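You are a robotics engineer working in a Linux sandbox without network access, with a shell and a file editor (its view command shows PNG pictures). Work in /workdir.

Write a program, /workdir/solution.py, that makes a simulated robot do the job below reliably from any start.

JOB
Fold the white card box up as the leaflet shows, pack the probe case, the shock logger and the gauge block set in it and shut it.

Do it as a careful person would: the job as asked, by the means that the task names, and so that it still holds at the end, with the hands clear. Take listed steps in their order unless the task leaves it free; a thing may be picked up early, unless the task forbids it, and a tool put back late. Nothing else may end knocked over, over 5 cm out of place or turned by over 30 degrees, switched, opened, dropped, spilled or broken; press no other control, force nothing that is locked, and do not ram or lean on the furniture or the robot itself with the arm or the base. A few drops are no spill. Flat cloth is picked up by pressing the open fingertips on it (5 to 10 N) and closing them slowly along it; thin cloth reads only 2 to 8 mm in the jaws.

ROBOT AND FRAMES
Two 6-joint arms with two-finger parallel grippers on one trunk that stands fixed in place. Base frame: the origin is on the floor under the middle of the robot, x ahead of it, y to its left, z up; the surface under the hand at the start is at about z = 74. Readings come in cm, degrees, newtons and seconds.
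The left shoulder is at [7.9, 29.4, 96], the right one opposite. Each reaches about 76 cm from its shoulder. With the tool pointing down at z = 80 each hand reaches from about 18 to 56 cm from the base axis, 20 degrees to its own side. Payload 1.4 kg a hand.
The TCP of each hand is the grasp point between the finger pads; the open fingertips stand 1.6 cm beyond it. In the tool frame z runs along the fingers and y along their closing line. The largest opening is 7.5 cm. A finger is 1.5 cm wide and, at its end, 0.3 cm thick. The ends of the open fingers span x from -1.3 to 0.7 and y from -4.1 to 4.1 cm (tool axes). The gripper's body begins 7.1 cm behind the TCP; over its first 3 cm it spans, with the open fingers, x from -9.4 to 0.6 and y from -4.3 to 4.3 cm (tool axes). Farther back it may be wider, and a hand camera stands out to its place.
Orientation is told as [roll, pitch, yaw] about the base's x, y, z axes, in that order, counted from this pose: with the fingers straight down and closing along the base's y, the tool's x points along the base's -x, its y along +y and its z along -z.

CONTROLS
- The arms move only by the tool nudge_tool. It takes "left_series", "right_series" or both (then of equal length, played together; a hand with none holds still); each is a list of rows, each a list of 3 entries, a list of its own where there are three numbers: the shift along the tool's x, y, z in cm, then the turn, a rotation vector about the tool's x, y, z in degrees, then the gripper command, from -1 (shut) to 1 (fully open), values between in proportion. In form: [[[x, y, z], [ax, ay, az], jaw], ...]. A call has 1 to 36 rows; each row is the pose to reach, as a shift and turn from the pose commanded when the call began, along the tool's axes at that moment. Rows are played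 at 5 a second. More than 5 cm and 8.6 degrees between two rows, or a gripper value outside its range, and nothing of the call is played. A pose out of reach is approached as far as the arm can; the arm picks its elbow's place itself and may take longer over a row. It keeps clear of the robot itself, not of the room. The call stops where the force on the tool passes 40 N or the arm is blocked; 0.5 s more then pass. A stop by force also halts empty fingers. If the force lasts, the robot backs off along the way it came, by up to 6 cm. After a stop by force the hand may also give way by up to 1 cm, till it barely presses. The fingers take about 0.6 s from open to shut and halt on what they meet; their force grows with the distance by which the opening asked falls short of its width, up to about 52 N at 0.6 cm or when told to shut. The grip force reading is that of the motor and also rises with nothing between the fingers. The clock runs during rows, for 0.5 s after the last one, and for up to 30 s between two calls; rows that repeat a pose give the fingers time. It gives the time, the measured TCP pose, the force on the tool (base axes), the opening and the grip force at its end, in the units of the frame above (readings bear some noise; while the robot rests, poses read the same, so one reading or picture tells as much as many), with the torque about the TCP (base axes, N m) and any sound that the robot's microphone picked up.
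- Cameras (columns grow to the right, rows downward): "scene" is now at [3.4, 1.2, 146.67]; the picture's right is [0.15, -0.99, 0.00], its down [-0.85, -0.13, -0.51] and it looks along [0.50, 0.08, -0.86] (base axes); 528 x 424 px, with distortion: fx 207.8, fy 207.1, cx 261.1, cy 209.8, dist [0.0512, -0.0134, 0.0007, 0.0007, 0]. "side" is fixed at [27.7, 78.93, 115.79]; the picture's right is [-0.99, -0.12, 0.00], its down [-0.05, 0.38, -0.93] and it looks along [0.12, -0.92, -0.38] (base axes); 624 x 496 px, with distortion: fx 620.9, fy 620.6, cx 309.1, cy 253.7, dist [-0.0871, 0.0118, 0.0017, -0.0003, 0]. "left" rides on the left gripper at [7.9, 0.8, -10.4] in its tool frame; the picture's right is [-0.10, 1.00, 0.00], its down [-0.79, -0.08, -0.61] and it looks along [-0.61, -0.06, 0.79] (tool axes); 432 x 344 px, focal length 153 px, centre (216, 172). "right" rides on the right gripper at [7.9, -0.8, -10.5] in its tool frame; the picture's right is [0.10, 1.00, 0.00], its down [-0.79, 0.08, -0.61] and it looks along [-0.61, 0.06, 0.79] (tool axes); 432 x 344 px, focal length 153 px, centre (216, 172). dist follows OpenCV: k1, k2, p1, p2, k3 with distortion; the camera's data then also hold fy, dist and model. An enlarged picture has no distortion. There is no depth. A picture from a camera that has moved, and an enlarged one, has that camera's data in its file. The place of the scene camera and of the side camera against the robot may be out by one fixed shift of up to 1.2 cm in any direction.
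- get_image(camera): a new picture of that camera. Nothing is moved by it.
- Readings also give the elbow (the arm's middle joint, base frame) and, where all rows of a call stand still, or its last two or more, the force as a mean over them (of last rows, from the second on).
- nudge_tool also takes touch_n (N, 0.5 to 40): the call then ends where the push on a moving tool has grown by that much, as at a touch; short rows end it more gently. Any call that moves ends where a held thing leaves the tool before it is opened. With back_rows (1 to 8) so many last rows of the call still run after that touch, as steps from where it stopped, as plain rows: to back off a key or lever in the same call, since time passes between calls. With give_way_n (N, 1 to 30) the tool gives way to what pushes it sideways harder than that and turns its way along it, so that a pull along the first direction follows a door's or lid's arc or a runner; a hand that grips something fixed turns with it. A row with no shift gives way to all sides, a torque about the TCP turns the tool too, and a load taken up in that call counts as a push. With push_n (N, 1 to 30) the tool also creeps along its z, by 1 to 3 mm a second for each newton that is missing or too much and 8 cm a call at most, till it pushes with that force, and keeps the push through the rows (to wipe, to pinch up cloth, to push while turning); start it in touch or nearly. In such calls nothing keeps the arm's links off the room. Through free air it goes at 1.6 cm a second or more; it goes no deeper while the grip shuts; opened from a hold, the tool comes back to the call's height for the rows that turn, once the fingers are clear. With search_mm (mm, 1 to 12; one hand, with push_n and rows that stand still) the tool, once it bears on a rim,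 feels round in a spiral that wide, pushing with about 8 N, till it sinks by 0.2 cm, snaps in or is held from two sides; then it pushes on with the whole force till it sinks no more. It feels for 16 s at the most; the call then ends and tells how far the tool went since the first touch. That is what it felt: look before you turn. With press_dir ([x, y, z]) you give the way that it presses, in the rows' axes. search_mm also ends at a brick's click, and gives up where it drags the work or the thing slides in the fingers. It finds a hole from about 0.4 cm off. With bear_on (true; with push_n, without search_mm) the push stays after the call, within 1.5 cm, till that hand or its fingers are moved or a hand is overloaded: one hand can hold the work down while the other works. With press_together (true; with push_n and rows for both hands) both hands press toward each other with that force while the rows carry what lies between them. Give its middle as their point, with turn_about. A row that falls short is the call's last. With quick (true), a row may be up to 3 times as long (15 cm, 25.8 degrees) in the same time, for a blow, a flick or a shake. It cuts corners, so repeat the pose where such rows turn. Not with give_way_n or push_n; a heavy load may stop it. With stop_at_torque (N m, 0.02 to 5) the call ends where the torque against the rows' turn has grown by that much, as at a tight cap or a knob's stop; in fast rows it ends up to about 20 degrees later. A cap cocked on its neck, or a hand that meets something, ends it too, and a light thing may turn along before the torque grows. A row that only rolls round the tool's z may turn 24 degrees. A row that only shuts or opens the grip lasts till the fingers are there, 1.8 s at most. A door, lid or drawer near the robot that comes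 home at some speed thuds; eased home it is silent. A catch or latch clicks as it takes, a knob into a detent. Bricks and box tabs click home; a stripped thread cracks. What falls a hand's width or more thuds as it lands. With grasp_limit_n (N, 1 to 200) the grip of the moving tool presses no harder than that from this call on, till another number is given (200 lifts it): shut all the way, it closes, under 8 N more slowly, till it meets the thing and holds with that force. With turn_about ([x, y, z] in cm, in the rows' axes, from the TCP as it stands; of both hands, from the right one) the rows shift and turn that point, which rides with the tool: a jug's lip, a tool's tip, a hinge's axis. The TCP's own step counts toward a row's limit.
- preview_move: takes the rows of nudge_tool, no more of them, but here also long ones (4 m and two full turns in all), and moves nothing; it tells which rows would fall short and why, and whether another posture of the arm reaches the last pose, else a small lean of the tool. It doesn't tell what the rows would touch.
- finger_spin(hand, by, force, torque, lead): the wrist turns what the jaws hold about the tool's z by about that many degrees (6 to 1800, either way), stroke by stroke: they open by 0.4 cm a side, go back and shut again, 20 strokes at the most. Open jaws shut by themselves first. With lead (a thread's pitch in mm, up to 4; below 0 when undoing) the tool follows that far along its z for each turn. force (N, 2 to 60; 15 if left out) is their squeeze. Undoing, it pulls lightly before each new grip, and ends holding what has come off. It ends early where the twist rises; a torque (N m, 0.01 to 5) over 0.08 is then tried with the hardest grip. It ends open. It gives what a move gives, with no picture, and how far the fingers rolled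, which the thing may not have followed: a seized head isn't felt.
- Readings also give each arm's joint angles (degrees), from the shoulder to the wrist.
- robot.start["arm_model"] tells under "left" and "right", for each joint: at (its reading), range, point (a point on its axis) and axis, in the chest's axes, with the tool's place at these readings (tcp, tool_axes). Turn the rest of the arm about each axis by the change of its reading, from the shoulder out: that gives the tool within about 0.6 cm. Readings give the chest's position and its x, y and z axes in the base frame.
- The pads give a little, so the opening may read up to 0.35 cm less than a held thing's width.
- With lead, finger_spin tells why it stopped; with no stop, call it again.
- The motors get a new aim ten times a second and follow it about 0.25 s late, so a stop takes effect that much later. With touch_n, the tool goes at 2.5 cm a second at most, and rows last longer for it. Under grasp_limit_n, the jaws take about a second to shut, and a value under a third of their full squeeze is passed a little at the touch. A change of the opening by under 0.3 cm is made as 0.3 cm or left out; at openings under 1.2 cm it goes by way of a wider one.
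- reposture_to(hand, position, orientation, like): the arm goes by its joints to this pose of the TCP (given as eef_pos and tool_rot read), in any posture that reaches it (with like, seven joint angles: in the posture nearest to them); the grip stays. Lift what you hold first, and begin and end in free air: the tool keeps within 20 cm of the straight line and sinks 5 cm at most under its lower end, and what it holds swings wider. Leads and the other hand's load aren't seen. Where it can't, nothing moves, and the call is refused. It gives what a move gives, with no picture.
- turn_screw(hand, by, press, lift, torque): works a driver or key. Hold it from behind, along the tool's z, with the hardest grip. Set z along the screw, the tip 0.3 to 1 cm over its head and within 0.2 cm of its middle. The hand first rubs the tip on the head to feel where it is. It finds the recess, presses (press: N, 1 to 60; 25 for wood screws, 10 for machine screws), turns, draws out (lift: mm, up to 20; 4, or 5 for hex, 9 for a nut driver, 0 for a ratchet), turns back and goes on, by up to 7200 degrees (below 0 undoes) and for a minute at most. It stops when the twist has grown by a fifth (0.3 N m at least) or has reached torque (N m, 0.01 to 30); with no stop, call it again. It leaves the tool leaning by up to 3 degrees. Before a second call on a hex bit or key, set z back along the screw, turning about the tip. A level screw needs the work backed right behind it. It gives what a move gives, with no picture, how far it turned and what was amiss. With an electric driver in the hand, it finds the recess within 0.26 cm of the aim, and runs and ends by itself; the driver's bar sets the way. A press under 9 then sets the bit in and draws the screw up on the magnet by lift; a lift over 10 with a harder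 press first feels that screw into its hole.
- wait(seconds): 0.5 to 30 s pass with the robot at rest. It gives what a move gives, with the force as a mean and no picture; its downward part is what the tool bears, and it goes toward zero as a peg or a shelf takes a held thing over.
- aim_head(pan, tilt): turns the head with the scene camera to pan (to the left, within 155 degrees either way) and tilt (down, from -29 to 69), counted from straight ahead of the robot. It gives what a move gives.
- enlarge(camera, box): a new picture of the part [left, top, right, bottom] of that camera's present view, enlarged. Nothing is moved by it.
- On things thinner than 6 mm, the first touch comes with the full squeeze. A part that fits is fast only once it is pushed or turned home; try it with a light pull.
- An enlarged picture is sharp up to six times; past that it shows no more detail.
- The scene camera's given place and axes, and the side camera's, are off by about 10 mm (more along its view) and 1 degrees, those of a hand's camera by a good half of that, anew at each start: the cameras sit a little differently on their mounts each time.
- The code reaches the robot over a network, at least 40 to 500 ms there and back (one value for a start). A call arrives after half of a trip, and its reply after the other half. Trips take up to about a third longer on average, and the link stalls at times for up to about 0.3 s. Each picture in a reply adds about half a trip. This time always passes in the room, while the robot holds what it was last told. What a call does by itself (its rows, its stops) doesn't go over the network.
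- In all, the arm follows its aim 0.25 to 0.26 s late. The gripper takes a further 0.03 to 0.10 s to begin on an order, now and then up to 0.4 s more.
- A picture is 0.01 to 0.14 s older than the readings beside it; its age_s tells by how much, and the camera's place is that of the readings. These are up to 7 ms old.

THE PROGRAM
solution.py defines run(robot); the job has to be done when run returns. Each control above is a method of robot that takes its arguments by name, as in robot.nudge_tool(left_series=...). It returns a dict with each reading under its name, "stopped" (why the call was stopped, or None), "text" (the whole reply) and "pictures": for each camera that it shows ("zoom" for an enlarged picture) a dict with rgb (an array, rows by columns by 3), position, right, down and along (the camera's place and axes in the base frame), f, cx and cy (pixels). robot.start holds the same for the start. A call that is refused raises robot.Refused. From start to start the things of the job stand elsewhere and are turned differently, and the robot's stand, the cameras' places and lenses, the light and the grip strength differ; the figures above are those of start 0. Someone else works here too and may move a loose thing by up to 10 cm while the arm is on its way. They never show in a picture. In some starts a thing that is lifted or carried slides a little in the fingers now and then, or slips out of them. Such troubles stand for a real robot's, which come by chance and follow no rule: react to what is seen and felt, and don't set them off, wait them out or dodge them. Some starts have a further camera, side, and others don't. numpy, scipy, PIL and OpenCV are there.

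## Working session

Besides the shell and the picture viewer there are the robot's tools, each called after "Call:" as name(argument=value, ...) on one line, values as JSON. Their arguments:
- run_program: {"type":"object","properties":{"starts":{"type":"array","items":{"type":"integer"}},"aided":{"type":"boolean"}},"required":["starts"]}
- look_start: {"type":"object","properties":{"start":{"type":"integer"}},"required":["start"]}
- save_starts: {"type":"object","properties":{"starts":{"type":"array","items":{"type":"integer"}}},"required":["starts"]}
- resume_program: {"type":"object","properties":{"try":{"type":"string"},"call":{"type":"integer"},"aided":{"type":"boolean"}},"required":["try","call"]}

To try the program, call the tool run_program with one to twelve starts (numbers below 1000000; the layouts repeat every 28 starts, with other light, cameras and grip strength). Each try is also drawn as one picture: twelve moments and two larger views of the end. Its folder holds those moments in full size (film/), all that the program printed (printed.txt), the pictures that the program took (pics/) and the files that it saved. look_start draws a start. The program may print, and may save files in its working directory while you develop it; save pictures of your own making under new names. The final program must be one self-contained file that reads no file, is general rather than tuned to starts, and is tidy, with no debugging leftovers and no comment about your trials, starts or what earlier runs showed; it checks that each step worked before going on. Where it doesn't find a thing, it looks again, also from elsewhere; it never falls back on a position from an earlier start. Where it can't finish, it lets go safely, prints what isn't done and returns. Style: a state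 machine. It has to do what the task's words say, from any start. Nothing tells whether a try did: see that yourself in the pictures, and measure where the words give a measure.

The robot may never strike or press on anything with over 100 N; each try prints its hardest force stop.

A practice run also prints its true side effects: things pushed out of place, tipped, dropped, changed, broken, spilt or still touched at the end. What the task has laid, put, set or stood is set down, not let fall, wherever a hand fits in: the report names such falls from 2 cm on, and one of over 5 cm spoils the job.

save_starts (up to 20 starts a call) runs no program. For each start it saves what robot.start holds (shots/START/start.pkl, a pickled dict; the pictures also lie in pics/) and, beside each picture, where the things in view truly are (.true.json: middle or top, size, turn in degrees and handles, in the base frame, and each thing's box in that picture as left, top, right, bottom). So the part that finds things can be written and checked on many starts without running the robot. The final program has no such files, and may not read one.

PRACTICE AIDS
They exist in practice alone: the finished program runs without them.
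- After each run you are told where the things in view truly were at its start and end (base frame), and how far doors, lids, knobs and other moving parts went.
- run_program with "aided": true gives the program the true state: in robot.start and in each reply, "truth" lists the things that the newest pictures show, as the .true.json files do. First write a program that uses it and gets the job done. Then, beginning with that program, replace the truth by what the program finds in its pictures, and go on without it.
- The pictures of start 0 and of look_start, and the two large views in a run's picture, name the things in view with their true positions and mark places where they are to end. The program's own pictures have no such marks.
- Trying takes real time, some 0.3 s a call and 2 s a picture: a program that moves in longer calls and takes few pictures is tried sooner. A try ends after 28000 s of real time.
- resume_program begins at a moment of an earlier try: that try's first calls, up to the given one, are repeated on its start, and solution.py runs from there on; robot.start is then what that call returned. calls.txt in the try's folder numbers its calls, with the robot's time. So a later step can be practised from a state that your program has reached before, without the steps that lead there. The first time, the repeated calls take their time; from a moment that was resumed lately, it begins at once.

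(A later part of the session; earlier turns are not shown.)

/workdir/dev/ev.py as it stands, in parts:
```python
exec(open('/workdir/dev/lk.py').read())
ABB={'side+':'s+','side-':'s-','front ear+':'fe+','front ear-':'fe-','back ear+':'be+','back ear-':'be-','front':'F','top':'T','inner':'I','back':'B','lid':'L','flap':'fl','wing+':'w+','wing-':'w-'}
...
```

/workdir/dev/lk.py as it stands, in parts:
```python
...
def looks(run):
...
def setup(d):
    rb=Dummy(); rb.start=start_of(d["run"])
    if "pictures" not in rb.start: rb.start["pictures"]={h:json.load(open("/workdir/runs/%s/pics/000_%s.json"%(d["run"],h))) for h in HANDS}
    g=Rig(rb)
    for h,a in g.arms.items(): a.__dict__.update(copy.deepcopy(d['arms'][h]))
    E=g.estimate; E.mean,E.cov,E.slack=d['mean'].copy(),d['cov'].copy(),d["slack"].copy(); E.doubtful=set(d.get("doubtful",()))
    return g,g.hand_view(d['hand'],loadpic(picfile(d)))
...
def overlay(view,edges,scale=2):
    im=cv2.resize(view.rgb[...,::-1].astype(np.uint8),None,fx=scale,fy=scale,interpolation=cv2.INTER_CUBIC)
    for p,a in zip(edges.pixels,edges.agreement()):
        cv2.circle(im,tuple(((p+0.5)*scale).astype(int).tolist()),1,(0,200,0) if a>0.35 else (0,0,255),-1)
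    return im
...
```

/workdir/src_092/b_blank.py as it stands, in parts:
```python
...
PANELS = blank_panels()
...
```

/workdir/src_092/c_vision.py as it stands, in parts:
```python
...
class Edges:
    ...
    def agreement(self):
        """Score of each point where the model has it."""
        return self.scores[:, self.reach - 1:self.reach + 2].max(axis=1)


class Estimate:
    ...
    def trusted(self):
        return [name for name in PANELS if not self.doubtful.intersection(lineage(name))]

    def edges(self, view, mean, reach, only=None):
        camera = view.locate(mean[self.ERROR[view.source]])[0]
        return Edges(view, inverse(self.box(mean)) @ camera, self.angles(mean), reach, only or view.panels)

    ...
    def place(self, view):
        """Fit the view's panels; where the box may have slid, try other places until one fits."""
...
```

```bash
cd /workdir && cat src/e_fold.py; cat dev/x.py; cat dev/lk.py
```

```text
# ---------------------------------------------------------------- flaps that lie flat

class Straddle:
    """The right hand across a crease: one fingertip pins the card, the other works on the flap."""

    # Place along the crease, width of the flap, side of the camera, pitch, room inside the crease.
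    FLAPS = {"side": (-2.5, 4.9, (-1, 0, 0), 0, 5.2), "wing": (-22, 4.07, (-1, 0, 0), 0, 5.2),
             "top": (1.5, 5.23, (0, 1, 0), 10, 3.8), "flap": (3, 4.05, (0, 1, 0), 0, 5.2)}
    PRESS = 18.0

    def __init__(self, rig, name):
        self.rig, self.name, self.arm = rig, name, rig.arms["right"]
        along, self.width, across, self.pitch, self.room = self.FLAPS[name.rstrip("+-")]
        self.out, self.across = vec(*PANELS[name][2], 0), vec(*across)
        self.origin = crease(name)[0] * (1, 1, 0) + along * np.abs(self.across)
        self.outer = np.sign(np.cross(-UP, self.across) @ self.out)

    def pose(self, inset, height, roll, opening):
        tip = self.origin - inset * self.out + (height + 0.2 * sind(max(roll, 0)) + 0.55 * sind(self.pitch)) * UP
        down = sind(roll) * self.out - cosd(roll) * UP
        return aim(tip, cosd(self.pitch) * down - sind(self.pitch) * self.across, self.across,
                   vec(0, -self.outer * opening / 2, 1.6))

    def extremes(self):
        return [("right", self.pose(OPEN - self.width - 0.7, CARD, -2.3, OPEN), OPEN),
                ("right", self.pose(3.0, CARD, 34, 5.0), 5.0)]

    def pinned(self, inset, roll, opening, jaw, share=0.0):
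        """A stop that presses the inner tip down; `share` of the load goes to the outer one."""
        point = vec(0, self.outer * opening * (share - 0.5), 1.6)
        return self.pose(inset, CARD, roll, opening), jaw, -self.PRESS * UP, point

    def inset(self):
        tip = vec(0, -self.outer * self.arm.opening / 2, 1.6)
        return (self.origin - apply(self.rig.local("right"), tip)) @ self.out

    def angle(self):
        """How steeply the flap stands, from its crease to its edge."""
        poses = panel_poses(self.rig.estimate.angles())
        last = "inner" if self.name == "top" else self.name
        edge = apply(inverse(poses[PANELS[self.name][0]]) @ poses[last],
                     self.origin + self.width * self.out + CARD / 2 * UP) - self.origin
        return max(np.degrees(np.arctan2(edge[2] - CARD / 2, edge @ self.out)), 0.0)

    def hover(self, least=0):
        """Look at the flap; if it was worked on, it may stand at any angle from `least` on.

        A steep flap shows its angle from above, the low top crease only to a slanting look."""
        inset, roll, most = (8.0, 35, 45) if self.name == "top" else (self.room, 0, 115)
        self.rig.travel("right", self.pose(inset, 7.5, roll, OPEN), OPEN, 7.5)
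        self.rig.look("right", self.rig.doubts(self.name) and {self.name: np.arange(least, most, 3.0)})

    def stroke(self, least):
        """Straddle the flap, squeeze it down to the opening `least` and roll about the inner tip, once."""
        rig, angle = self.rig, self.angle()
        flat = angle < 4
        reach = self.width * cosd(angle)
        inset = min(4.4, self.room, OPEN - reach - (0.7 if flat else 1.1))
        start = -2.3 if angle < 20 else 0.0
        end, squeeze = (25.0, 18.0) if flat else (38.0, 11.0)
        above = self.pose(inset, 0.8 + self.width * sind(angle), start, OPEN)
        rig.move("right", [(self.pose(inset, 7.5, start, OPEN), OPEN), (above, OPEN)], 2.0)
        rig.trim("right")
        rig.look("right")
        rig.doubt(self.name)
        down = self.pinned(inset, start, OPEN, OPEN, 0.25 * flat)
        rig.move("right", [(self.pose(inset, CARD, start, OPEN), OPEN), down], 0.8)
        inset = self.inset()
        span = inset + reach
        first = least and least + 0.7
        stops = [(down[0], first, *down[2:]), self.pinned(inset, start, first or span, first, 0.25 * flat)]
        for roll in np.linspace(start, end, int((end - start) / 7.5) + 2)[1:]:
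            jaw = np.interp(roll, (start, end), (first, least))
            stops.append(self.pinned(inset, roll, jaw or span - 1.5 * (roll / 38) ** 2, jaw))
        whole = rig.move("right", stops + stops[-1:], 3.0, grasp_limit_n=squeeze)
        if whole and not least and angle > 18 and self.arm.opening > 1:
            inset = self.inset()
            rig.move("right", [self.pinned(inset, end, opening, 0) for opening in (3.5, 2.5) + (1.5,) * 5],
                     3.0, grasp_limit_n=30)
        inset, opening = self.inset(), self.arm.opening
        rig.move("right", [(self.pose(inset, 0.6, end, opening), opening)] * 2
                 + [(self.pose(inset, 0.9, end, OPEN), OPEN)] * 3
                 + [(self.pose(inset + 1.5, 5.0, end * 0.7, OPEN), OPEN)], 3.0)
        rig.disturb(0.7, 2.0)

    def fold(self, goal, least=0.0):
        """Stroke after stroke, until the flap stays at an angle."""
        self.hover()
        for _ in range(10):
            if self.angle() >= goal:
                return
            first = self.angle()
            self.stroke(least)
            self.hover(max(0, first - 9))
        raise Trouble("the %s does not rise" % self.name)

    def overbend(self, crush, dwell):
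        """Push a steep flap over and hold it hard there, so that it springs back to upright only."""
        rig, radius, first = self.rig, self.width - 1.0, self.angle()

        def pushing(angle, force=0.0, slant=0.0, off=0.0):
            roll = np.interp(angle, (80, 125), (0, 6))
            reach, height = (radius * vec(cosd(angle), sind(angle)) + (off + CARD / 2) * vec(sind(angle), -cosd(angle))
                             - OPEN * vec(cosd(roll), sind(roll)))
            return (self.pose(-reach, height + CARD / 2 - 0.2 * sind(roll), roll, OPEN), OPEN,
                    -force * (cosd(slant) * UP + sind(slant) * self.out), vec(0, self.outer * OPEN / 2, 1.6))

        start = pushing(first, off=1.2)[0]
        rig.travel("right", raised(start, 2), OPEN, 7.5)
        rig.look("right")
        rig.doubt(self.name)
        for ear in riders(self.name)[1:]:
            rig.estimate.expect(ear, -20, 9)
        rig.move("right", [(start, OPEN)] + [pushing(angle, 3 * (angle - first) / (135 - first), 180 - angle)
                                             for angle in np.linspace(first, 135, 6)], 0.7)
        for stop in crush:
            rig.move("right", [pushing(*stop)] * 2, 0.6)
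        DBG("crushed")
        rig.wait(dwell)
        rig.move("right", [pushing(angle) for angle in (135, 120, 100, 80)] + [(raised(pushing(70)[0], 4), OPEN)], 1.0)
        rig.disturb(0.3, 1.0)
        self.hover(57)


# ---------------------------------------------------------------- holding the work

def on_card(x, azimuth, lean):
    return leaning(vec(x, 0, CARD), azimuth, lean, azimuth)


def hold(rig, hand, pose, force):
    """Press both fingertips on the card."""
    rig.travel(hand, raised(pose, 7), 6.0)
    rig.look(hand)
    rig.travel(hand, raised(pose, 1.5), 6.0, 0)
    rig.look(hand)
    rig.move(hand, [(pose, 6.0), (pose, 6.0, -force * UP)], 0.8)
    if apply(rig.local(hand), TIP)[2] > 1.6:
        raise Trouble("the %s hand did not get down on the card" % hand)


def across_front(spot, lean, pitch, point=TIP, along=2.5):
    """Tool pose that closes across the front wall, with `point` at a spot (x, z) of its section."""
    turn = rot((0, 1, 0), lean) @ rot((-1, 0, 0), pitch)
    return aim(vec(spot[0], along, spot[1]), turn @ -UP, turn @ vec(0, 1, 0), point)


def on_front(height):
    return across_front((7.8, height), 0, 25, along=0)


def holds_wall(rig):
    """Whether the left fingers are as far apart as the doubled wall is thick."""
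    return 0.5 < rig.arms["left"].opening < 1.3


def grip_front(rig):
    """Take the finished front wall between the left fingers."""
    rig.travel("left", on_front(7), 4.5)
    rig.look("left")
    rig.move("left", [(on_front(2), 4.5)] * 2 + [(on_front(2), 0)] * 3 + [(on_front(2), 0, -6 * UP)], 1.5)
    rig.disturb(0.4, 2)
    if not holds_wall(rig):
        raise Trouble("the front wall is not in the grip")


# ---------------------------------------------------------------- ears

# For each ear: its angle, the camera's azimuth and the tool's lean (slopes in x and y).
EAR_ATTITUDES = {
    "front ear+": ((0, -2, 0.58, 0.22), (35, -35, 0.6, 0.0), (85, 5, 0.95, 0.05), (115, 20, 0.8, 0.0),
                   (155, 25, 0.45, -0.15)),
    "front ear-": ((0, 8, 0.85, 0.0), (40, 45, 0.8, 0.35), (90, 0, 0.95, 0.1), (115, -20, 0.85, 0.2),
                   (155, -25, 0.55, 0.35)),
    "back ear+": ((0, 15, -0.05, 0.25), (45, 45, -0.2, 0.2), (90, 88, -0.3, 0.0), (120, 80, -0.3, -0.12),
                  (155, 70, -0.25, -0.15)),
    "back ear-": ((-25, 175, -0.25, 0.0), (0, 170, -0.3, -0.15), (45, 135, -0.4, 0.05), (90, 90, -0.3, 0.2),
                  (120, 60, -0.2, 0.25), (155, 30, -0.1, 0.28)),
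}


def blade_contact(turn, direction, dip):
    """The point of the shut fingers, from their tip, that leads in a direction, up to a height above it."""
    t = np.linspace(0, 4, 17)
    edges = [np.c_[x, s * y, -t] for x, y in ((0.6 + 0 * t, 0.27 + 0.155 * t), (-0.55 - 0.93 * t, 0.3 + 0 * t))
             for s in (1, -1)]
    points = np.vstack(edges) @ turn.T
    points = points[points[:, 2] <= dip]
    lead = points @ direction
    weights = np.exp((lead - lead.max()) / 0.15)
    middle = weights @ points / weights.sum()
    return middle + direction * (lead.max() - middle @ direction)


def at_ear(rig, name, angle, clearance=0.0):
    """Pose of the shut fingers low against the outer face of an ear that stands at an angle."""
    end, side = np.sign(PANELS[name][1][0]), 1 if name.endswith("+") else -1
    ear = panel_poses({**rig.estimate.angles(), name: angle})[name]
    rows = np.array(EAR_ATTITUDES[name], float)
    camera, *lean = (np.interp(angle, rows[:, 0], column) for column in rows.T[1:])
    attitude = aim(np.zeros(3), -vec(*lean, 1), heading(camera))
    spot = apply(ear, vec(end * (EAR_X + 4.5), side * (FLOOR_Y + 1.15), -clearance))
    return rigid(None, spot - blade_contact(attitude[:3, :3], ear[:3, 2], 1.2) * (1, 1, 0)) @ attitude


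def fold_ear(rig, hand, name, final):
    """Sweep an ear of a standing side inward, and let it set well past square."""
    def pose(angle, clearance=0.0):
        return at_ear(rig, name, angle, clearance)

    unknown = {name: range(-39, 112, 3)}
    if name.startswith("front"):
        unknown[PANELS[name][0]] = range(70, 95, 6)
    rig.travel(hand, raised(pose(rig.angle(name), 1.2), 6), 0, 8)
    rig.look(hand, rig.doubts(name) and unknown)
    rig.doubt(name)
    first = rig.angle(name)
    sweep = [(pose(angle), 0) for angle in np.arange(final, first, -12)[::-1]]
    rig.move(hand, [(raised(pose(first, 1.2), 4), 0), (pose(first, 1.2), 0)] + sweep + [(pose(final, -0.4), 0)], 1.2)
    DBG(name)
    rig.wait(12)
    rig.move(hand, [(pose(angle), 0) for angle in (125, 105, 90, 78)] + [(raised(pose(75), 7), 0)], 1.5)
    rig.disturb(0.3, 1)
    rig.look(hand, unknown)


# ---------------------------------------------------------------- the front wall

FRONT = ("front", "top", "inner")
# Shapes in which these may come to rest after the lift, and after the roll.
LIFTED = ((50, 41, 4), (20, 26, 3), (1, 14, 2))
ROLLED = ((50, 57, 34), (58, 54, 3), (50, 53, 65), (84, 62, 75), (90, 72, 105))
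# Angles of the front wall, its top and the inner wall, and the push on that.
LIFT = ((25, 8, 45, 2), (45, 10, 48, 2), (65, 12, 50, 2), (85, 14, 52, 2.5), (94, 20, 58, 3.5), (94, 28, 64, 4))
# The same angles, the push's lever, the tool's lean, the play behind the front wall, the push and the backing force.
ROLL = ((75, 35, 12, 3.0, 45, 1, 0, 0), (90, 42, 14, 3.0, 45, 1, 2, 0), (91, 58, 26, 3.2, 43, 0.6, 3, 0),
        (91, 68, 32, 3.5, 39, 0.2, 4, 1), (90, 75, 40, 3.7, 33, 0, 4, 2), (90, 80, 50, 3.7, 27, 0, 4, 4),
        (90, 83, 62, 3.7, 20, 0, 4, 5), (90, 85, 75, 3.7, 11, 0, 4, 6))


def on_inner(rig, front, top, inner, radius, off=0.0):
    """Place (x, z) on the inner wall's outer face, and the way that a push there goes."""
    pose = panel_poses({**rig.estimate.angles(), "front": front, "top": top, "inner": inner})["inner"]
    return apply(pose, vec(INNER_X + radius, 0, -off))[[0, 2]], pose[:3, 2]


def watch_front(rig, shapes):
    """Find out in which of these shapes (angles of front wall, top and inner wall) the front has come to rest."""
    rig.travel("left", across_front((16, 10.5), 30, 20), OPEN, 0)
    rig.tell("left", FRONT, shapes)


def lift_front(rig):
    """Push the front wall up by its raised inner wall, and bend that level."""
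    def stop(spot, push=np.zeros(3)):
        return across_front(spot, 45, 20), 0, push

    rig.travel("left", stop((20.5, 8))[0], 0)
    rig.look("left")
    rig.doubt(*FRONT)
    rig.move("left", [stop((20, 3.5))])
    rig.trim("left")
    rig.move("left", [stop((19, 1.3)), stop((16.8, 1.3), vec(-1, 0, 0.7)), stop((15.4, 2.6), vec(-1.5, 0, 1))], 0.8)
    for *angles, force in LIFT:
        spot, way = on_inner(rig, *angles, 3.2, 0.25)
        rig.move("left", [stop(spot, force * way)], 0.8)
    DBG("lifted")
    rig.wait(2)
    rig.move("left", [stop((6.5, 8)), stop((10, 9.5))], 1.5)
    rig.disturb(0.2, 0.7)
    watch_front(rig, LIFTED)


def roll_front(rig):
    """Roll the inner wall over the ears with one fingertip, backed by the other, and squeeze the two flat."""
    def rolling(front, top, inner, lever, lean, off, press, backing):
        spot, way = on_inner(rig, front, top, inner, lever)
        outward = vec(sind(front), -cosd(front))
        depth = (vec(FLOOR_X, CARD / 2) - spot) @ outward + CARD / 2 + off
        opening = max(depth / (vec(cosd(lean), -sind(lean)) @ outward), 0.8)
        tip = vec(0, -opening / 2, 1.6)
        return across_front(spot, lean, 20, tip), opening, press * way - vec(backing, 0, 0), tip

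    def low(lean, opening, down):
        return across_front((7.8 - 0.15 * opening, 1.6), lean, 20), opening, vec(-3, 0, -down)

    spot = on_inner(rig, *map(rig.angle, FRONT), 2.6)[0]
    start = across_front(spot, 45, 20, vec(0, -2, 1.6))
    rig.travel("left", rigid(None, (3, 0, 2)) @ start, 4.0, 0)
    rig.doubt(*FRONT)
    rig.move("left", [(rigid(None, (2, 0, 0)) @ start, 4.0), (start, 4.0)], 0.8)
    for step in ROLL:
        rig.move("left", [rolling(*step)] * 2, 0.6)
        DBG("roll %d" % (step[1] + step[2]))
    for down in (2, 7, 7):
        rig.move("left", [low(3, 2.7, down)] * 4 + [low(0, 1.3, 0)] * 4 + [low(0, 0, 0)] * 5, 0.8)
        DBG("squeezed")
        if rig.arms["left"].opening > 1.25:
            rig.move("left", [low(lean, 0, 0) for lean in (-5, 10, -5, 10, 0) for _ in range(3)], 0.8)
            DBG("rocked hard")
        if rig.arms["left"].opening < 1.25:
            break
    return holds_wall(rig)


def seat_tabs(rig):
    """From the squeeze: keep the inner wall against the ears with one pad, and draw it down until its tabs click."""
    held, shut = rig.local("left"), rig.arms["left"].opening
    loose = rigid(None, (0.5, 0, 0)) @ held
    for outward in (5, 8, 3):
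        rig.move("left", [(held, 0, vec(outward, 0, 0))] * 3 + [(loose, shut + 1, vec(outward, 0, 0))] * 4, 0.8)
        DBG("loose")
        rig.move("left", [(loose, shut + 1, vec(outward, 0, -down)) for down in (4, 8, 12) for _ in range(3)], 0.8)
        DBG("drawn")
        if rig.clicks >= 2:
            return True
        rig.move("left", [(loose, shut + 1)] * 2 + [(held, 0)] * 5, 0.8)
    return False


def regrip_front(rig):
    """Squeeze a doubled wall that has stayed down without its tabs being home. True if it lies flat."""
    low = across_front((7.8, 1.8), 0, 20)
    rig.travel("left", raised(low, 5.5), 4, 8)
    rig.look("left")
    rig.doubt(*FRONT)
    rig.move("left", [(low, 4)] * 2 + [(low, 0)] * 5, 1.5)
    return holds_wall(rig)


def press_top(rig):
    """Press the top of the doubled wall down with both fingertips, to bring its tabs home."""
    top = leaning(vec(7.6, 0, 5.4), 0, 5, 0)
    rig.travel("left", raised(top, 2), 3.0, 8)
    rig.look("left")
    rig.move("left", [(top, 3.0, -force * UP) for force in (0, 4, 8, 12, 16, 20) for _ in range(3)], 0.6)
    DBG("pressed")
    rig.let_go("left")


# ---- experiment helpers
import pickle, base64, zlib
np.set_printoptions(precision=2,suppress=True,linewidth=200)
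LOG=open('log.txt','w')
def say(*a): print(*a,file=LOG); LOG.flush()
SHORT={'right side':'side+','left side':'side-','right front ear':'front ear+','left front ear':'front ear-','right back ear':'back ear+','left back ear':'back ear-','front wall':'front','wall top':'top','inner wall':'inner','back wall':'back','lid':'lid','lid flap':'flap','right lid wing':'wing+','left lid wing':'wing-'}
ABB={'side+':'s+','side-':'s-','front ear+':'fe+','front ear-':'fe-','back ear+':'be+','back ear-':'be-','front':'F','top':'T','inner':'I','back':'B','lid':'L','flap':'fl','wing+':'w+','wing-':'w-'}
class Spy:
    def __init__(s,robot): s.rb=robot; s.start=robot.start; s.Refused=robot.Refused; s.T={}; s.t=0; s.n=0; s.fresh=set(); s.see(robot.start); s.pics={}
    def see(s,r):
        if r.get('truth'): s.fresh=set()
        for t in r.get('truth') or []:
            n=t['name'].replace('white card box ',''); s.T[SHORT.get(n,n)]=t; s.fresh.add(SHORT.get(n,n))
        s.t=r.get('t',s.t)
    def __getattr__(s,n):
        def f(**k):
            r=getattr(s.rb,n)(**k); s.n+=1; s.see(r); s.pics.update(r.get('pictures') or {})
            m=[l for l in r.get('text','').split('\n') if not l.startswith(('t:','left_','right_','chest','head pan','taken','stops so far','left joints allow','right joints allow','truth')) and 'times; it has' not in l and 'as much as was asked' not in l and l.strip()]
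            if m and (n!='preview_move' or 'hand would' in m[0] or s.n<0): say('   >> #%d'%s.n,' / '.join(m)[:200])
            return r
        return f
def ang(g,names=None):
    T=g.robot.T; A=g.estimate.angles(); x,y,yaw=g.estimate.mean[:3]
    if 'white card box' not in T: return 'box %.1f %.1f y%d | '%(x,y,yaw)+' '.join('%s=%d'%(ABB[n],round(A[n])) for n in (names or HINGES) if abs(A[n])>1.5)
    b=T['white card box']
    return 'box %.1f %.1f y%d t%d (%+.1f %+.1f %+d)| '%(*b['centre'][:2],b['yaw']%360-90,b['tilt'],x-b['centre'][0],y-b['centre'][1],round(wrap(yaw-b['yaw']+90)))+' '.join('%s=%d%s%s'%(ABB[n],round(T[n]['now']),'' if n in g.robot.fresh else '?','(%d)'%round(A[n]) if abs(A[n]-T[n]['now'])>3 else '') for n in (names or HINGES) if n in T and (abs(T[n]['now'])>2.5 or abs(A[n])>3))

import copy,time,traceback
CHEAT=False; STOP=None; PICS=True; JOB=[None]; DUMP=open('looks.pkl','wb'); T0=time.time()
def tbox(g):
    b=g.robot.T.get('white card box')
    return planar(*b['centre'][:2],74,b['yaw']-90) if b else g.box()
def hand(g,h):
    a=g.arms[h]; L=inverse(tbox(g))@g.tool(h); return '%s %s %s w%.1f g%.0f F%s'%(h[0],*(np.round(apply(L,vec(0,k*a.opening/2,1.6)),1) for k in (1,-1)),a.opening,a.grip,np.round(a.force@g.box()[:3,:3]).astype(int))
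def armstate(g): return {h:{k:copy.deepcopy(v) for k,v in a.__dict__.items() if k!='chain'} for h,a in g.arms.items()}
_picture=Rig.picture
def picture(g,h):
    v=_picture(g,h); E=g.estimate
    pickle.dump(dict(n=g.robot.n,hand=h,arms=armstate(g),mean=E.mean.copy(),cov=E.cov.copy(),slack=E.slack.copy(),doubtful=set(E.doubtful),unknown=getattr(g,'unk','goods'),T=dict(g.robot.T),fresh=set(g.robot.fresh),
        by=[f.name for f in traceback.extract_stack()[-7:-1] if f.name not in ('glance','look','_look')]),DUMP); DUMP.flush()
    return v
Rig.picture=picture
_glance=Rig.glance
def glance(g,h,unknown=None):
    g.unk=unknown; n=g.robot.n; r=_glance(g,h,unknown); g.unk='goods'; say('%d #%d look %s m%.2f'%(g.robot.t,g.robot.n,h[0],r)+' twice'*(g.robot.n>n+1),ang(g))
    return cheat(g,r)
_tell=Rig.tell
def tell(g,h,names,shapes):
    g.unk=(names,shapes); r=_tell(g,h,names,shapes); g.unk='goods'; say('   told',ang(g)); return cheat(g,r)
Rig.tell=tell
def cheat(g,r):
    if CHEAT:
        for n in HINGES:
            if n in g.robot.fresh and abs(g.angle(n)-g.robot.T[n]['now'])>2: g.estimate.expect(n,g.robot.T[n]['now'],1.0)
    return r
Rig.glance=glance
_sight_goods=sight_goods
def sight_goods(view,camera,name):
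    r=_sight_goods(view,camera,name); t=JOB[0].rig.robot.T.get(name)
    if t: say('   goods',name,t['centre'],t['yaw'],t['tilt'],'err',None if r is None else (np.round(r[:2]-t['centre'][:2],1),round((r[2]-t['yaw']+90)%180-90)))
    return r
class Stop(Exception): pass
def save(job,tag):
    g=job.rig; P=copy.copy(g.plan)
    if P is not None:
        P.view=copy.copy(P.view); P.view.rgb=P.view.rgb.astype(np.uint8); P.view.light=P.view.tone=P.rgb=P.wood=P.pale=None; P.view=P.view.__dict__; P.maps={k:m.astype(np.float16) for k,m in P.maps.items()}; P=P.__dict__
    d=dict(arms=armstate(g),E=g.estimate.__dict__,start=g.robot.start0,n=g.robot.n,T=g.robot.T,plan=P,clicks=g.clicks,job={k:v for k,v in job.__dict__.items() if k!='rig'},state=tag)
    open('ck_%s.b64'%tag,'wb').write(base64.b64encode(zlib.compress(pickle.dumps(d)))); say('== checkpoint',tag,'call',g.robot.n,'t',int(g.robot.t),'real',int(time.time()-T0))
def DBG(text,picture=True):
    job=JOB[0]; g=job.rig
    if not picture and hasattr(Job,text):
        if text not in job.__dict__.setdefault('seen_states',[]): job.seen_states.append(text); save(job,text)
        else: say('== again',text)
        if text==STOP: raise Stop()
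        return
    if picture and PICS:
        g.robot.get_image(camera='scene')
        say('%d #%d %s:'%(g.robot.t,g.robot.n,text),*(hand(g,h) for h in HANDS if apply(g.local(h),TIP)[2]<20),ang(g).split('|')[1])
    else: say('%d #%d %s'%(g.robot.t,g.robot.n,text))
def begin(robot):
    rb=Spy(robot)
    if not CK:
        rb.start0={k:v for k,v in robot.start.items() if k not in('pictures','truth','text')}; rb.start0['pictures']={h:{k:v for k,v in robot.start['pictures'][h].items() if k!='rgb'} for h in HANDS}; JOB[0]=Job(rb); return JOB[0]
    d=pickle.loads(zlib.decompress(base64.b64decode(CK))); rb.start=rb.start0=d['start']; job=JOB[0]=Job(rb); g=job.rig; rb.n=d['n']; rb.T=d['T']; g.clicks=d['clicks']
    for h,a in g.arms.items(): a.__dict__.update(d['arms'][h])
    g.estimate.__dict__.update(d['E']); job.__dict__.update(d['job']); job.seen_states=[]; job.packed=list(job.packed)
    if d['plan']:
        g.plan=Plan.__new__(Plan); g.plan.__dict__.update(d['plan']); v=View.__new__(View); v.__dict__.update(g.plan.view); v.rgb=v.rgb.astype(np.float32); g.plan.view=v
    job.find_blank=getattr(job,d['state']); return job
def run(robot):
    job=begin(robot)
    try: job.run()
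    except Stop: pass
    except Exception: say(traceback.format_exc()); print(traceback.format_exc()[-400:])
    say('real',int(time.time()-T0),'t',int(job.rig.robot.t))
"""offline replay of looks"""
import glob,pickle,zlib,base64,json,time,copy,os
exec(open('/workdir/dev/sv.py').read().split("if __name__")[0])
for f in sorted(glob.glob('/workdir/src/[d-x]_*.py')): exec(open(f).read())
def DBG(*a): pass
class Dummy: pass
def looks(run):
    out=[]; f=open('/workdir/runs/%s/looks.pkl'%run,'rb')
    while True:
        try: out.append(pickle.load(f))
        except EOFError: break
    for h in ('left','right'):
        fs=sorted(glob.glob('/workdir/runs/%s/pics/*_%s.png'%(run,h)),key=lambda f:int(os.path.basename(f).split('_')[0]))[1:]
        own=[d for d in out if d['hand']==h]
        if len(fs)!=len(own): print('count differs',run,h,len(fs),len(own))
        for d,f in zip(own,fs): d['file']=f[:-4]
    for d in out: d['run']=run
    return out
_start={}
def start_of(run):
    if run not in _start:
        f=sorted(glob.glob('/workdir/runs/%s/ck_*.b64'%run))[0]
        import io
        class U(pickle.Unpickler):
            def find_class(s,m,n):
                try: return super().find_class(m,n)
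                except Exception: return object
        _start[run]=U(io.BytesIO(zlib.decompress(base64.b64decode(open(f).read())))).load()['start']
    return _start[run]
def picfile(d):
    return d.get('file')
def setup(d):
    rb=Dummy(); rb.start=start_of(d["run"])
    if "pictures" not in rb.start: rb.start["pictures"]={h:json.load(open("/workdir/runs/%s/pics/000_%s.json"%(d["run"],h))) for h in HANDS}
    g=Rig(rb)
    for h,a in g.arms.items(): a.__dict__.update(copy.deepcopy(d['arms'][h]))
    E=g.estimate; E.mean,E.cov,E.slack=d['mean'].copy(),d['cov'].copy(),d["slack"].copy(); E.doubtful=set(d.get("doubtful",()))
    return g,g.hand_view(d['hand'],loadpic(picfile(d)))
def true_angles(d,E):
    return {n:d['T'][n]['now'] if n in d['T'] else E.angles()[n] for n in HINGES}
def overlay(view,edges,scale=2):
    im=cv2.resize(view.rgb[...,::-1].astype(np.uint8),None,fx=scale,fy=scale,interpolation=cv2.INTER_CUBIC)
    for p,a in zip(edges.pixels,edges.agreement()):
        cv2.circle(im,tuple(((p+0.5)*scale).astype(int).tolist()),1,(0,200,0) if a>0.35 else (0,0,255),-1)
    return im
def truefit(d):
    g,v=setup(d); E=g.estimate
    for n,a in true_angles(d,E).items(): E.expect(n,a,0.5)
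    E.loosen(Estimate.ERROR[d['hand']],Estimate.JOINT_ERROR*0.2)
    m=E.search(v,E.mean,E.widened(1)); m,c,ed=E.refine(v,m,E.mean,E.widened(3))
    return g,v,m,ed
```

```bash
cd /workdir && export OMP_NUM_THREADS=1 OPENBLAS_NUM_THREADS=1 && cp -r src src_094 && ls runs | tail -12 && R=$(ls runs | grep 094 | grep start42) && grep -n -A30 "checkpoint fold_back_ears" runs/$R/log.txt | cut -c1-260 | head -70
```

```text
093_start49
093_start50
093_start51
093_start54
094_start30
094_start35
094_start42
094_start43
094_start45
094_start48
094_start53
094_start55
134:== checkpoint fold_back_ears call 312 t 706 real 979
135-706 #312 place back ear+: [ 37.7 -19.2  83.9] 16.4 -> [ 42. -10.  93.] 1.7
136-715 #314 lag [-0.5 -1.  -0.1  0.4 -0.7 -0.5]
137-716 #316 look r m0.84 box 38.1 -17.8 y87 t0 (-0.6 -1.4 -3)| F=90 T=82 I=97(94) s+=89 fe+=90 be+=-13 s-=89 fe-=90 be-=-5
138-726 #320 look r m0.74 box 42.0 -8.5 y95 t0 (-0.2 -1.4 -2)| F=90 T=82 I=97(93) s+=90 fe+=90 be+=-13 s-=89 fe-=90 be-=-5
139-726 #320 place back ear+: [41.8 -9.9 92.8] 1.4 -> [ 42. -10.  93.] 1.7
140-739 #323 look l m0.82 box 42.0 -8.5 y95 t0 (-0.1 -1.9 -3)| F=90 T=82 I=97(93) s+=90 fe+=90 be+=-13 s-=89 fe-=90 be-=-5
141-747 #325 lag [-0.1  0.1  0.1 -0.4 -0.8  0.1]
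142-748 #327 look r m0.77 box 42.0 -8.5 y95 t0 (+0.3 -2.3 -3)| F=90 T=83 I=98(94) s+=90 fe+=90 be+=-13 s-=89 fe-=90 be-=-5?
143-758 #329 back ear+: l [ 6.5 -0.1  2. ] [ 5.7 -0.1  2. ] w0.9 g59 F[2 0 7] r [-5.8  6.8  0.9] [-5.8  6.8  0.9] w0.0 g44 F[ 0 -2 -2]  F=90 T=83 I=98(94) s+=90 fe+=90 be+=153(-15) s-=89 fe-=90 be-=-5
144-774 #332 look r m0.79 box 42.0 -8.5 y95 t0 (+0.5 -2.0 -3)| F=90 T=83 I=98(93) s+=89 fe+=90 be+=91 s-=89 fe-=90 be-=-5?
145-774 #332 place back ear-: [ 42.5 -10.5  91.8] 2.1 -> [ 40. -11.  90.] 0.4
146-779 #333 lag [-0.2  1.3 -5.1  4.8 -0.1 -0. ]
147-781 #335 look r m0.87 box 42.0 -8.5 y95 t0 (+0.5 -1.9 -2)| F=90 T=83 I=98(93) s+=89 fe+=90 be+=91? s-=89 fe-=90 be-=-5
148-792 #338 back ear-: l [ 6.6 -0.1  2. ] [ 5.7 -0.1  1.9] w0.9 g59 F[1 1 7] r [-5.8 -4.2  1.5] [-5.8 -4.2  1.5] w0.0 g44 F[0 3 0]  F=90 T=83 I=98(93) s+=89 fe+=90 be+=91 s-=89 fe-=90 be-=130(-6)
149-810 #341 look r m0.72 box 42.0 -8.5 y95 t0 (+0.5 -1.9 -2)| F=90 T=83 I=98(93) s+=89 fe+=90 be+=91 s-=89 fe-=90 be-=77(-2)
150-810 #341 lag [-0.1 -0.7  1.1 -5.  -0.2 -0.4]
151-817 #343 lag [-0.1 -0.2  0.7 -0.7 -0.   0.2]
152-818 #345 look r m0.78 box 42.0 -8.5 y95 t0 (+0.4 -1.9 -2)| F=90 T=83 I=98(93) s+=89 fe+=90 be+=91? s-=89 fe-=90 be-=77(-2)
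153-   >> #347 right hand out of reach, approached as far as the arm can: row 10 (row 10: the arm would meet the other arm; short by 0.4 cm and 0.0 degrees)
154-831 #348 back ear-: l [ 6.6 -0.1  1.9] [ 5.7 -0.1  1.9] w0.9 g59 F[0 0 7] r [-5.7 -6.8  1.3] [-5.7 -6.8  1.3] w0.0 g44 F[-1  2  0]  F=90 T=83 I=98(93) s+=89 fe+=90 be+=91 s-=89 fe-=90 be-=155(-2)
155-849 #351 look r m0.70 box 42.0 -8.5 y95 t0 (+0.6 -2.1 -2)| F=90 T=83 I=98(93) s+=89 fe+=90 be+=91 s-=89 fe-=90 be-=93(-1)
156-855 #352 lag [-0.2  0.5 -0.7  1.   0.2 -0.6]
157-856 #354 look r m0.76 box 42.0 -8.5 y95 t0 (+0.5 -2.1 -2)| F=90 T=83 I=98(92) s+=89 fe+=90 be+=91? s-=89 fe-=90 be-=93(-1)
158-   >> #356 right hand out of reach, approached as far as the arm can: row 7 (row 7: the arm would meet the other arm; short by 0.6 cm and 1.0 degrees)
159-868 #357 back ear-: l [ 6.5 -0.2  1.9] [ 5.7 -0.1  1.9] w0.9 g58 F[ 0 -1  7] r [-5.7 -6.8  1.4] [-5.7 -6.8  1.4] w0.0 g44 F[-1  2 -2]  F=90 T=83 I=98(92) s+=89 fe+=90 be+=91 s-=89 fe-=90 be-=156(-1)
160-886 #360 look r m0.70 box 42.0 -8.5 y95 t0 (+0.4 -2.1 -1)| F=90 T=83 I=98(92) s+=89 fe+=90 be+=91 s-=89 fe-=90 be-=93(-1)
161-886 #361 TROUBLE the back ear- springs back: l [ 6.5 -0.2  1.9] [ 5.7 -0.1  1.9] w0.9 g59 F[0 0 7] r [-11.3  -5.3   7.9] [-11.3  -5.3   7.9] w0.0 g44 F[0 1 0]  F=90 T=83 I=98(92) s+=89 fe+=90 be+=91 s-=89 fe-=90 be-=93(-1)
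162-899 #367 survey [42.  -8.4 95. ] 0.87
163-904 #368 lag [-0.  -0.5  1.4  0.  -0.2 -0.1]
164-909 #372 look r m0.59 twice box 42.0 -8.5 y95 t0 (+0.5 -1.5 -2)| F=90 T=82 I=97(92) s+=89 fe+=90 be+=91 s-=89 fe-=90 be-=93(-2)
```

```bash
cd /workdir && cat src/b_blank.py | sed -n 1,150p; cat dev/mock.py
```

```text
# ---------------------------------------------------------------- the card blank
# Box frame: origin under the floor's middle, x toward the front wall, z up.

CARD = 0.3
FLOOR_X, FLOOR_Y = 8.16, 9.15
WALL = 4.9
EAR_X = 7.82
TOP_X, INNER_X, INNER_END = 13.07, 13.76, 18.3
LID_X, FLAP_X, FLAP_END = -13.06, -28.35, -32.4
WING_Y, WING_END = 8.73, 12.8


def rectangle(x0, x1, y0, y1):
    return [(x0, y0), (x1, y0), (x1, y1), (x0, y1)]


def mirrored(half):
    return half + [(x, -y) for x, y in reversed(half)]


def blank_panels():
    """name: (parent, a point on its crease, the way it extends from there, convex outlines)."""
    tab = [(INNER_END - 0.1, 3.3), (18.6, 3.5), (18.6, 6.5), (INNER_END - 0.1, 6.7)]
    panels = {
        "floor": (None, (0, 0), (1, 0), [rectangle(-FLOOR_X, FLOOR_X, -FLOOR_Y, FLOOR_Y)]),
        "front": ("floor", (FLOOR_X, 0), (1, 0), [rectangle(FLOOR_X, TOP_X, -FLOOR_Y, FLOOR_Y)]),
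        "top": ("front", (TOP_X, 0), (1, 0), [rectangle(TOP_X, INNER_X, -8.7, 8.7)]),
        "inner": ("top", (INNER_X, 0), (1, 0),
                  [mirrored([(INNER_X, 8.7), (INNER_END, 8.5)]), tab, [(x, -y) for x, y in tab]]),
        "back": ("floor", (-FLOOR_X, 0), (-1, 0), [rectangle(LID_X, -FLOOR_X, -FLOOR_Y, FLOOR_Y)]),
        "lid": ("back", (LID_X, 0), (-1, 0), [rectangle(FLAP_X, LID_X, -WING_Y, WING_Y)]),
        "flap": ("lid", (FLAP_X, 0), (-1, 0), [mirrored([(FLAP_X, 8.15), (FLAP_END, 7.0)])]),
    }
    rim = FLOOR_Y + WALL
    sided = {
        "side": ("floor", (0, FLOOR_Y), (0, 1), rectangle(-EAR_X, EAR_X, FLOOR_Y, rim)),
        "front ear": ("side", (EAR_X, 0), (1, 0),
                      [(EAR_X, 9.38), (13.7, 9.38), (13.7, 12.72), (11.6, 13.82), (EAR_X, 13.82)]),
        "back ear": ("side", (-EAR_X, 0), (-1, 0),
                     [(-EAR_X, 9.38), (-13.38, 9.38), (-13.38, 12.78), (-11.35, 13.82), (-EAR_X, 13.82)]),
        "wing": ("lid", (0, WING_Y), (0, 1),
                 [(-13.6, WING_Y), (-13.82, 9.54), (-14.35, 10.36), (-15.25, 11.17), (-16.45, 11.99),
                  (-18.0, WING_END), (-26.0, WING_END), (-27.6, WING_Y)]),
    }
    for mark, s in (("+", 1), ("-", -1)):
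        for name, (parent, (px, py), (dx, dy), outline) in sided.items():
            parent += mark if parent == "side" else ""
            panels[name + mark] = (parent, (px, s * py), (dx, s * dy), [[(x, s * y) for x, y in outline]])
    return panels


PANELS = blank_panels()
HINGES = [name for name in PANELS if name != "floor"]
SLOTS = [rectangle(7.22, 7.68, 3.2, 6.8), rectangle(7.22, 7.68, -6.8, -3.2)]


def crease(name):
    """A point on a panel's crease and the axis about which it rises, on the flat blank."""
    _, (px, py), (dx, dy), _ = PANELS[name]
    return vec(px, py, CARD / 2), vec(dy, -dx, 0)


def lineage(name):
    return [] if name == "floor" else [name] + lineage(PANELS[name][0])


def riders(name):
    return [n for n in HINGES if name in lineage(n)]


def panel_poses(angles):
    """Where each panel of the flat blank has gone in the box frame, for these crease angles."""
    poses = {"floor": np.eye(4)}
    for name in HINGES:
        poses[name] = poses[PANELS[name][0]] @ turn_about(*crease(name), angles[name])
    return poses


class Piece:
    """A convex slab of a panel, as half spaces; its cut faces are dark, its creases white."""

    def __init__(self, panel, outline):
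        corners = np.array(outline, float)
        following = np.roll(corners, -1, axis=0)
        if np.sum(corners[:, 0] * following[:, 1] - corners[:, 1] * following[:, 0]) < 0:
            corners = corners[::-1]
            following = np.roll(corners, -1, axis=0)
        self.panel, self.corners, self.following = panel, corners, following
        along = following - corners
        outward = np.c_[along[:, 1], -along[:, 0]] / np.linalg.norm(along, axis=1)[:, None]
        self.normals = np.vstack([np.c_[outward, np.zeros(len(corners))], UP, -UP])
        self.offsets = np.r_[np.sum(outward * corners, axis=1), CARD, 0.0]
        joints = [n for n in HINGES if panel in (n, PANELS[n][0])]
        folded = [any(np.abs((np.array([a, b]) - PANELS[n][1]) @ PANELS[n][2]).max() < 0.02 for n in joints)
                  for a, b in zip(corners, following)]
        self.white = np.r_[folded, True, True].astype(bool)


PIECES = [Piece(name, outline) for name, (_, _, _, outlines) in PANELS.items() for outline in outlines]
SLOT_PIECES = [Piece("floor", outline) for outline in SLOTS]


def edge_samples(spacing):
    """Points along all outlines on the flat blank: panel, point, direction of the edge."""
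    names, points, ways = [], [], []
    for piece in PIECES + SLOT_PIECES:
        for a, b in zip(piece.corners, piece.following):
            count = int(np.linalg.norm(b - a) / spacing)
            for share in (np.arange(count) + 0.5) / max(count, 1):
                names.append(piece.panel)
                points.append(np.r_[a + share * (b - a), CARD])
                ways.append(np.r_[unit(b - a), 0.0])
    return np.array(names), np.array(points), np.array(ways)


# Tones as in View.tone, against white card that faces up.
WOOD_TONE, CUT_TONE = (-0.38, -0.8), (-0.8, -0.8)


def face_tones(piece, pose):
    """Faces darken as they turn from the lamps, and the outer ones take on the table's colour."""
    rise = piece.normals @ pose[2, :3]
    tones = np.c_[np.interp(rise, (-1, 0, 0.4, 0.85), (-1.2, -0.57, -0.42, 0)), np.interp(rise, (-1, 0, 0.8), (-0.8, -0.15, 0))]
    tones[-1] += np.interp(rise[-1], (-1, 0, 0.6), (0, 1, 0)) * vec(-0.25, -0.3)
    tones[~piece.white] = CUT_TONE
    return tones


def cast(poses, origin, rays):
    """Depth at which each ray meets the card (inf if it does not) and the tone to be seen there."""
    depth, tone = np.full(len(rays), np.inf), np.tile(np.float32(WOOD_TONE), (len(rays), 1))
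    rays = rays.astype(np.float32)
    for piece in PIECES:
        pose = poses[piece.panel]
        start = apply(inverse(pose), origin)
        slope = (piece.normals @ pose[:3, :3].T).astype(np.float32) @ rays.T
        slope[slope == 0] = 1e-9
        reach = (piece.offsets - piece.normals @ start).astype(np.float32)[:, None] / slope
        entering = np.where(slope < 0, reach, -np.inf)
        enter = entering.max(axis=0)
        hit = np.flatnonzero((enter < np.where(slope > 0, reach, np.inf).min(axis=0))
                             & (enter > 0) & (enter < depth))
        depth[hit] = enter[hit]
        tone[hit] = face_tones(piece, pose)[entering[:, hit].argmax(axis=0)]
        if piece.panel == "floor":
            spot = start + enter[hit, None] * (rays[hit] @ pose[:3, :3])
            for slot in SLOT_PIECES:
                tone[hit[np.all(spot @ slot.normals[:-2].T < slot.offsets[:-2], axis=1)]] = CUT_TONE
    return depth, tone
"""dry run of the whole state machine on an ideal robot; vision mocked. usage: mock.py starts..."""
exec(open('/workdir/dev/plan.py').read().split("AFTER=")[0])
import traceback
class Mock:
    class Refused(Exception): pass
    def __init__(m,s):
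        m.s=s; m.start=pickle.load(open('/workdir/shots/%d/start.pkl'%s,'rb')); m.arms={h:Arm(h,m.start) for h in HANDS}; m.t=0; m.n=0; m.notes=[]; m.rig=None; m.state=''
    def reply(m,text=''):
        r=dict(text=text,stopped=None)
        for h,a in m.arms.items():
            r[h+'_eef_pos']=a.pose[:3,3]; r[h+'_tool_rot']=Rotation.from_matrix(a.pose[:3,:3]@TOOL_DOWN).as_euler('xyz',degrees=True)
            r[h+'_joint angles']=np.insert(a.q,2,0); r[h+'_gripper_width']=max(a.opening,m.floor(h)); r[h+'_finger_force']=0; r[h+'_wrist_force']=-m.rig.arms[h].load if m.rig else np.zeros(3)
        return r
    def floor(m,h): return 4.0 if m.state=='pack' and h=='left' else 0.85
    def note(m,k,v):
        k=m.state+':'+k; d=dict(m.notes); d[k]=max(d.get(k,0),v); m.notes=list(d.items())
    def nudge_tool(m,**k):
        m.n+=1; text=''
        for h,a in m.arms.items():
            P0=a.pose; last=P0
            for sh,rv,j in k.get(h+'_series',[]):
                P=P0@rigid(Rotation.from_rotvec(rv,degrees=True).as_matrix(),sh); d,an=gap(last,P); assert d<5 and an<8.6,(d,an); last=P
                a.q,miss=a.chain.solve(P,a.q); a.pose=a.chain.forward(a.q)[0]; a.opening=(j+1)*3.75
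                if miss>0.6: m.note(h[0]+' short',miss); text+=h+' hand out of reach'; break
                if m.rig.plan is not None:
                    pts=hand_points(P,a.opening); c=tall_clearance(m.rig.plan,pts).min()
                    if c<0: m.note(h[0]+' tall',-c)
                    c=stand_clearance(pts).min()
                    if c<0 and pts[np.argmin(stand_clearance(pts)),1]**2<45**2: m.note(h[0]+' stand',-c)
        m.t+=0.9+0.2*max(len(v) for n,v in k.items() if n.endswith('series'))
        if m.state=='roll_inner_wall': text+='\nheard: click'
        return m.reply(text)
    def preview_move(m,**k): return dict(text='ok')
    def wait(m,seconds): m.t+=seconds+0.4; return m.reply()
    def aim_head(m,**k): return m.reply()
RES={'side':(25,65,88),'wing':(25,65,92),'top':(24,),'flap':(25,69),'front ear':(90,),'back ear':(90,),'back':(10,)}
def glance(g,h,unknown=None):
    for n in list(unknown or {})[:1]:
        g.estimate.expect(n,next((a for a in RES[n.rstrip('+-')] if a>g.angle(n)+1),g.angle(n)),1)
    return 1
def tell(g,h,names,shapes):
    for n,a in zip(names,shapes[0]): g.estimate.expect(n,a,1)
    return 1
Rig.glance=glance; Rig.tell=tell; Rig.calibrate=lambda g,h:setattr(g.arms[h],"calibrated",True)
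def overview(g): g.park(*HANDS); return View(loadpic(survey_file(g.robot.s)))
Rig.overview=overview
_slide=slide
def slide(g,goal,sides):
    _slide(g,goal,sides); g.estimate.mean[:3]=goal; g.robot.log.append('%s(%d %d %d)'%(LASTP[0],*goal))
def spot_goods(g,name):
    if g.local('left')[0,3]<9: p=apply(g.box(),vec(*BERTHS[name],0)); return vec(p[0],p[1],g.estimate.mean[2])
    t=truth(g.robot.s)[name]; return vec(*t['centre'][:2],t['yaw'])
Job.search=lambda j,name:(lambda t:vec(*t['centre'][:2],t['yaw']))(truth(j.rig.robot.s)[name])
def berth_offset(g,name,play): g.travel('left',at_berth(name,30,(0,0,8)),5.0,9); g.robot.k=getattr(g.robot,'k',0)+1; return vec(2.0*(g.robot.k==1),0)
LASTP=['']; CUR=[None]
def DBG(t,p=True):
    m=CUR[0]
    if hasattr(Job,t): m.state=t
    if t.startswith('place'): LASTP[0]=t.split(':')[0][6:]
    if t.startswith('TROUBLE'): m.log.append(m.state+' '+t+(traceback.format_exc()[-500:] if 'the ' not in t else ''))
if __name__=='__main__':
    for s in map(int,sys.argv[1:]):
        m=CUR[0]=Mock(s); m.log=[]; job=Job(m); m.rig=job.rig; Job.TRIES=1; t0=time.time()
        job.run(); print(s,'t%d'%m.t,' '.join(m.log),'|',' '.join('%s %.1f'%kv for kv in m.notes),'%.0fs'%(time.time()-t0),flush=True)
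```

```bash
cd /workdir && export OMP_NUM_THREADS=1 OPENBLAS_NUM_THREADS=1 && cat > /tmp/a.py <<'E'
exec(open('/workdir/dev/lk.py').read())
L=looks('094_start42')
ims=[]
for d in L:
    if d['n'] in (341,351,360):
        g,v=setup(d); E=g.estimate
        print(d['n'],d['unknown'] if d['unknown']=='goods' else list(d['unknown'] or ()),d['T']['back ear-']['now'])
        new=copy.deepcopy(E); v.panels=new.trusted(); mean=new.place(v)
        sc=[]
        for a in range(-39,112,6):
            t=mean.copy(); t[E.ANGLE['back ear-']]=a
            ed=E.edges(v,t,2,['back ear-']); sc.append((a,round(float(np.sum(ed.weights*(ed.agreement()-0.3))),1),round(float(ed.weights.sum()),1)))
        print(sc)
        row=[]
        for a in (d['T']['back ear-']['now'],-2):
            t=mean.copy(); t[E.ANGLE['back ear-']]=a; v.panels=list(PANELS)
            row.append(overlay(v,E.edges(v,t,2))[100:560,150:750])
        ims.append(np.hstack(row))
cv2.imwrite('/tmp/v.png',np.vstack(ims[:2]))
E
python3 /tmp/a.py
```

```text
341 ['back ear-'] 77.2
[(-39, -3.5, 13.1), (-33, -3.5, 13.6), (-27, -3.1, 13.5), (-21, -3.3, 14.9), (-15, -3.1, 15.9), (-9, -1.9, 17.1), (-3, 0.4, 17.0), (3, 0.8, 17.3), (9, -2.4, 20.0), (15, -3.0, 19.9), (21, -4.9, 20.3), (27, -4.8, 20.6), (33, -4.4, 20.9), (39, -4.3, 20.2), (45, -4.7, 20.6), (51, -3.3, 21.0), (57, -3.8, 22.0), (63, -2.8, 11.4), (69, -6.6, 22.2), (75, -6.1, 21.1), (81, -1.4, 20.1), (87, -5.8, 20.1), (93, -5.9, 20.1), (99, -5.8, 20.1), (105, -5.8, 20.1), (111, -5.8, 20.1)]
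351 ['back ear-'] 92.9
[(-39, -3.8, 14.1), (-33, -3.9, 15.1), (-27, -3.7, 15.5), (-21, -3.5, 16.0), (-15, -3.2, 16.4), (-9, -2.5, 18.0), (-3, 0.1, 17.9), (3, 0.4, 18.3), (9, -3.0, 21.0), (15, -4.1, 21.8), (21, -5.4, 21.6), (27, -5.4, 21.9), (33, -4.5, 22.1), (39, -4.6, 21.3), (45, -4.6, 21.5), (51, -3.4, 21.8), (57, -3.5, 23.0), (63, -3.4, 12.9), (69, -7.2, 24.4), (75, -6.6, 22.5), (81, -6.5, 22.4), (87, -6.6, 22.0), (93, -3.7, 22.0), (99, -3.7, 22.0), (105, -6.1, 21.4), (111, -6.4, 21.5)]
360 ['back ear-'] 93.4
[(-39, -3.7, 14.1), (-33, -3.5, 14.1), (-27, -3.7, 15.5), (-21, -3.7, 16.0), (-15, -3.2, 16.4), (-9, -2.3, 17.6), (-3, 0.2, 18.0), (3, 0.3, 18.3), (9, -2.9, 21.0), (15, -3.7, 20.7), (21, -5.1, 20.3), (27, -5.1, 21.0), (33, -4.8, 21.2), (39, -4.4, 21.3), (45, -4.6, 21.5), (51, -3.4, 20.9), (57, -3.2, 23.9), (63, -7.1, 24.6), (69, -6.9, 23.4), (75, -6.4, 22.1), (81, -6.5, 22.2), (87, -6.6, 22.2), (93, -5.2, 22.2), (99, -2.1, 21.8), (105, -5.8, 21.8), (111, -6.4, 21.6)]
```

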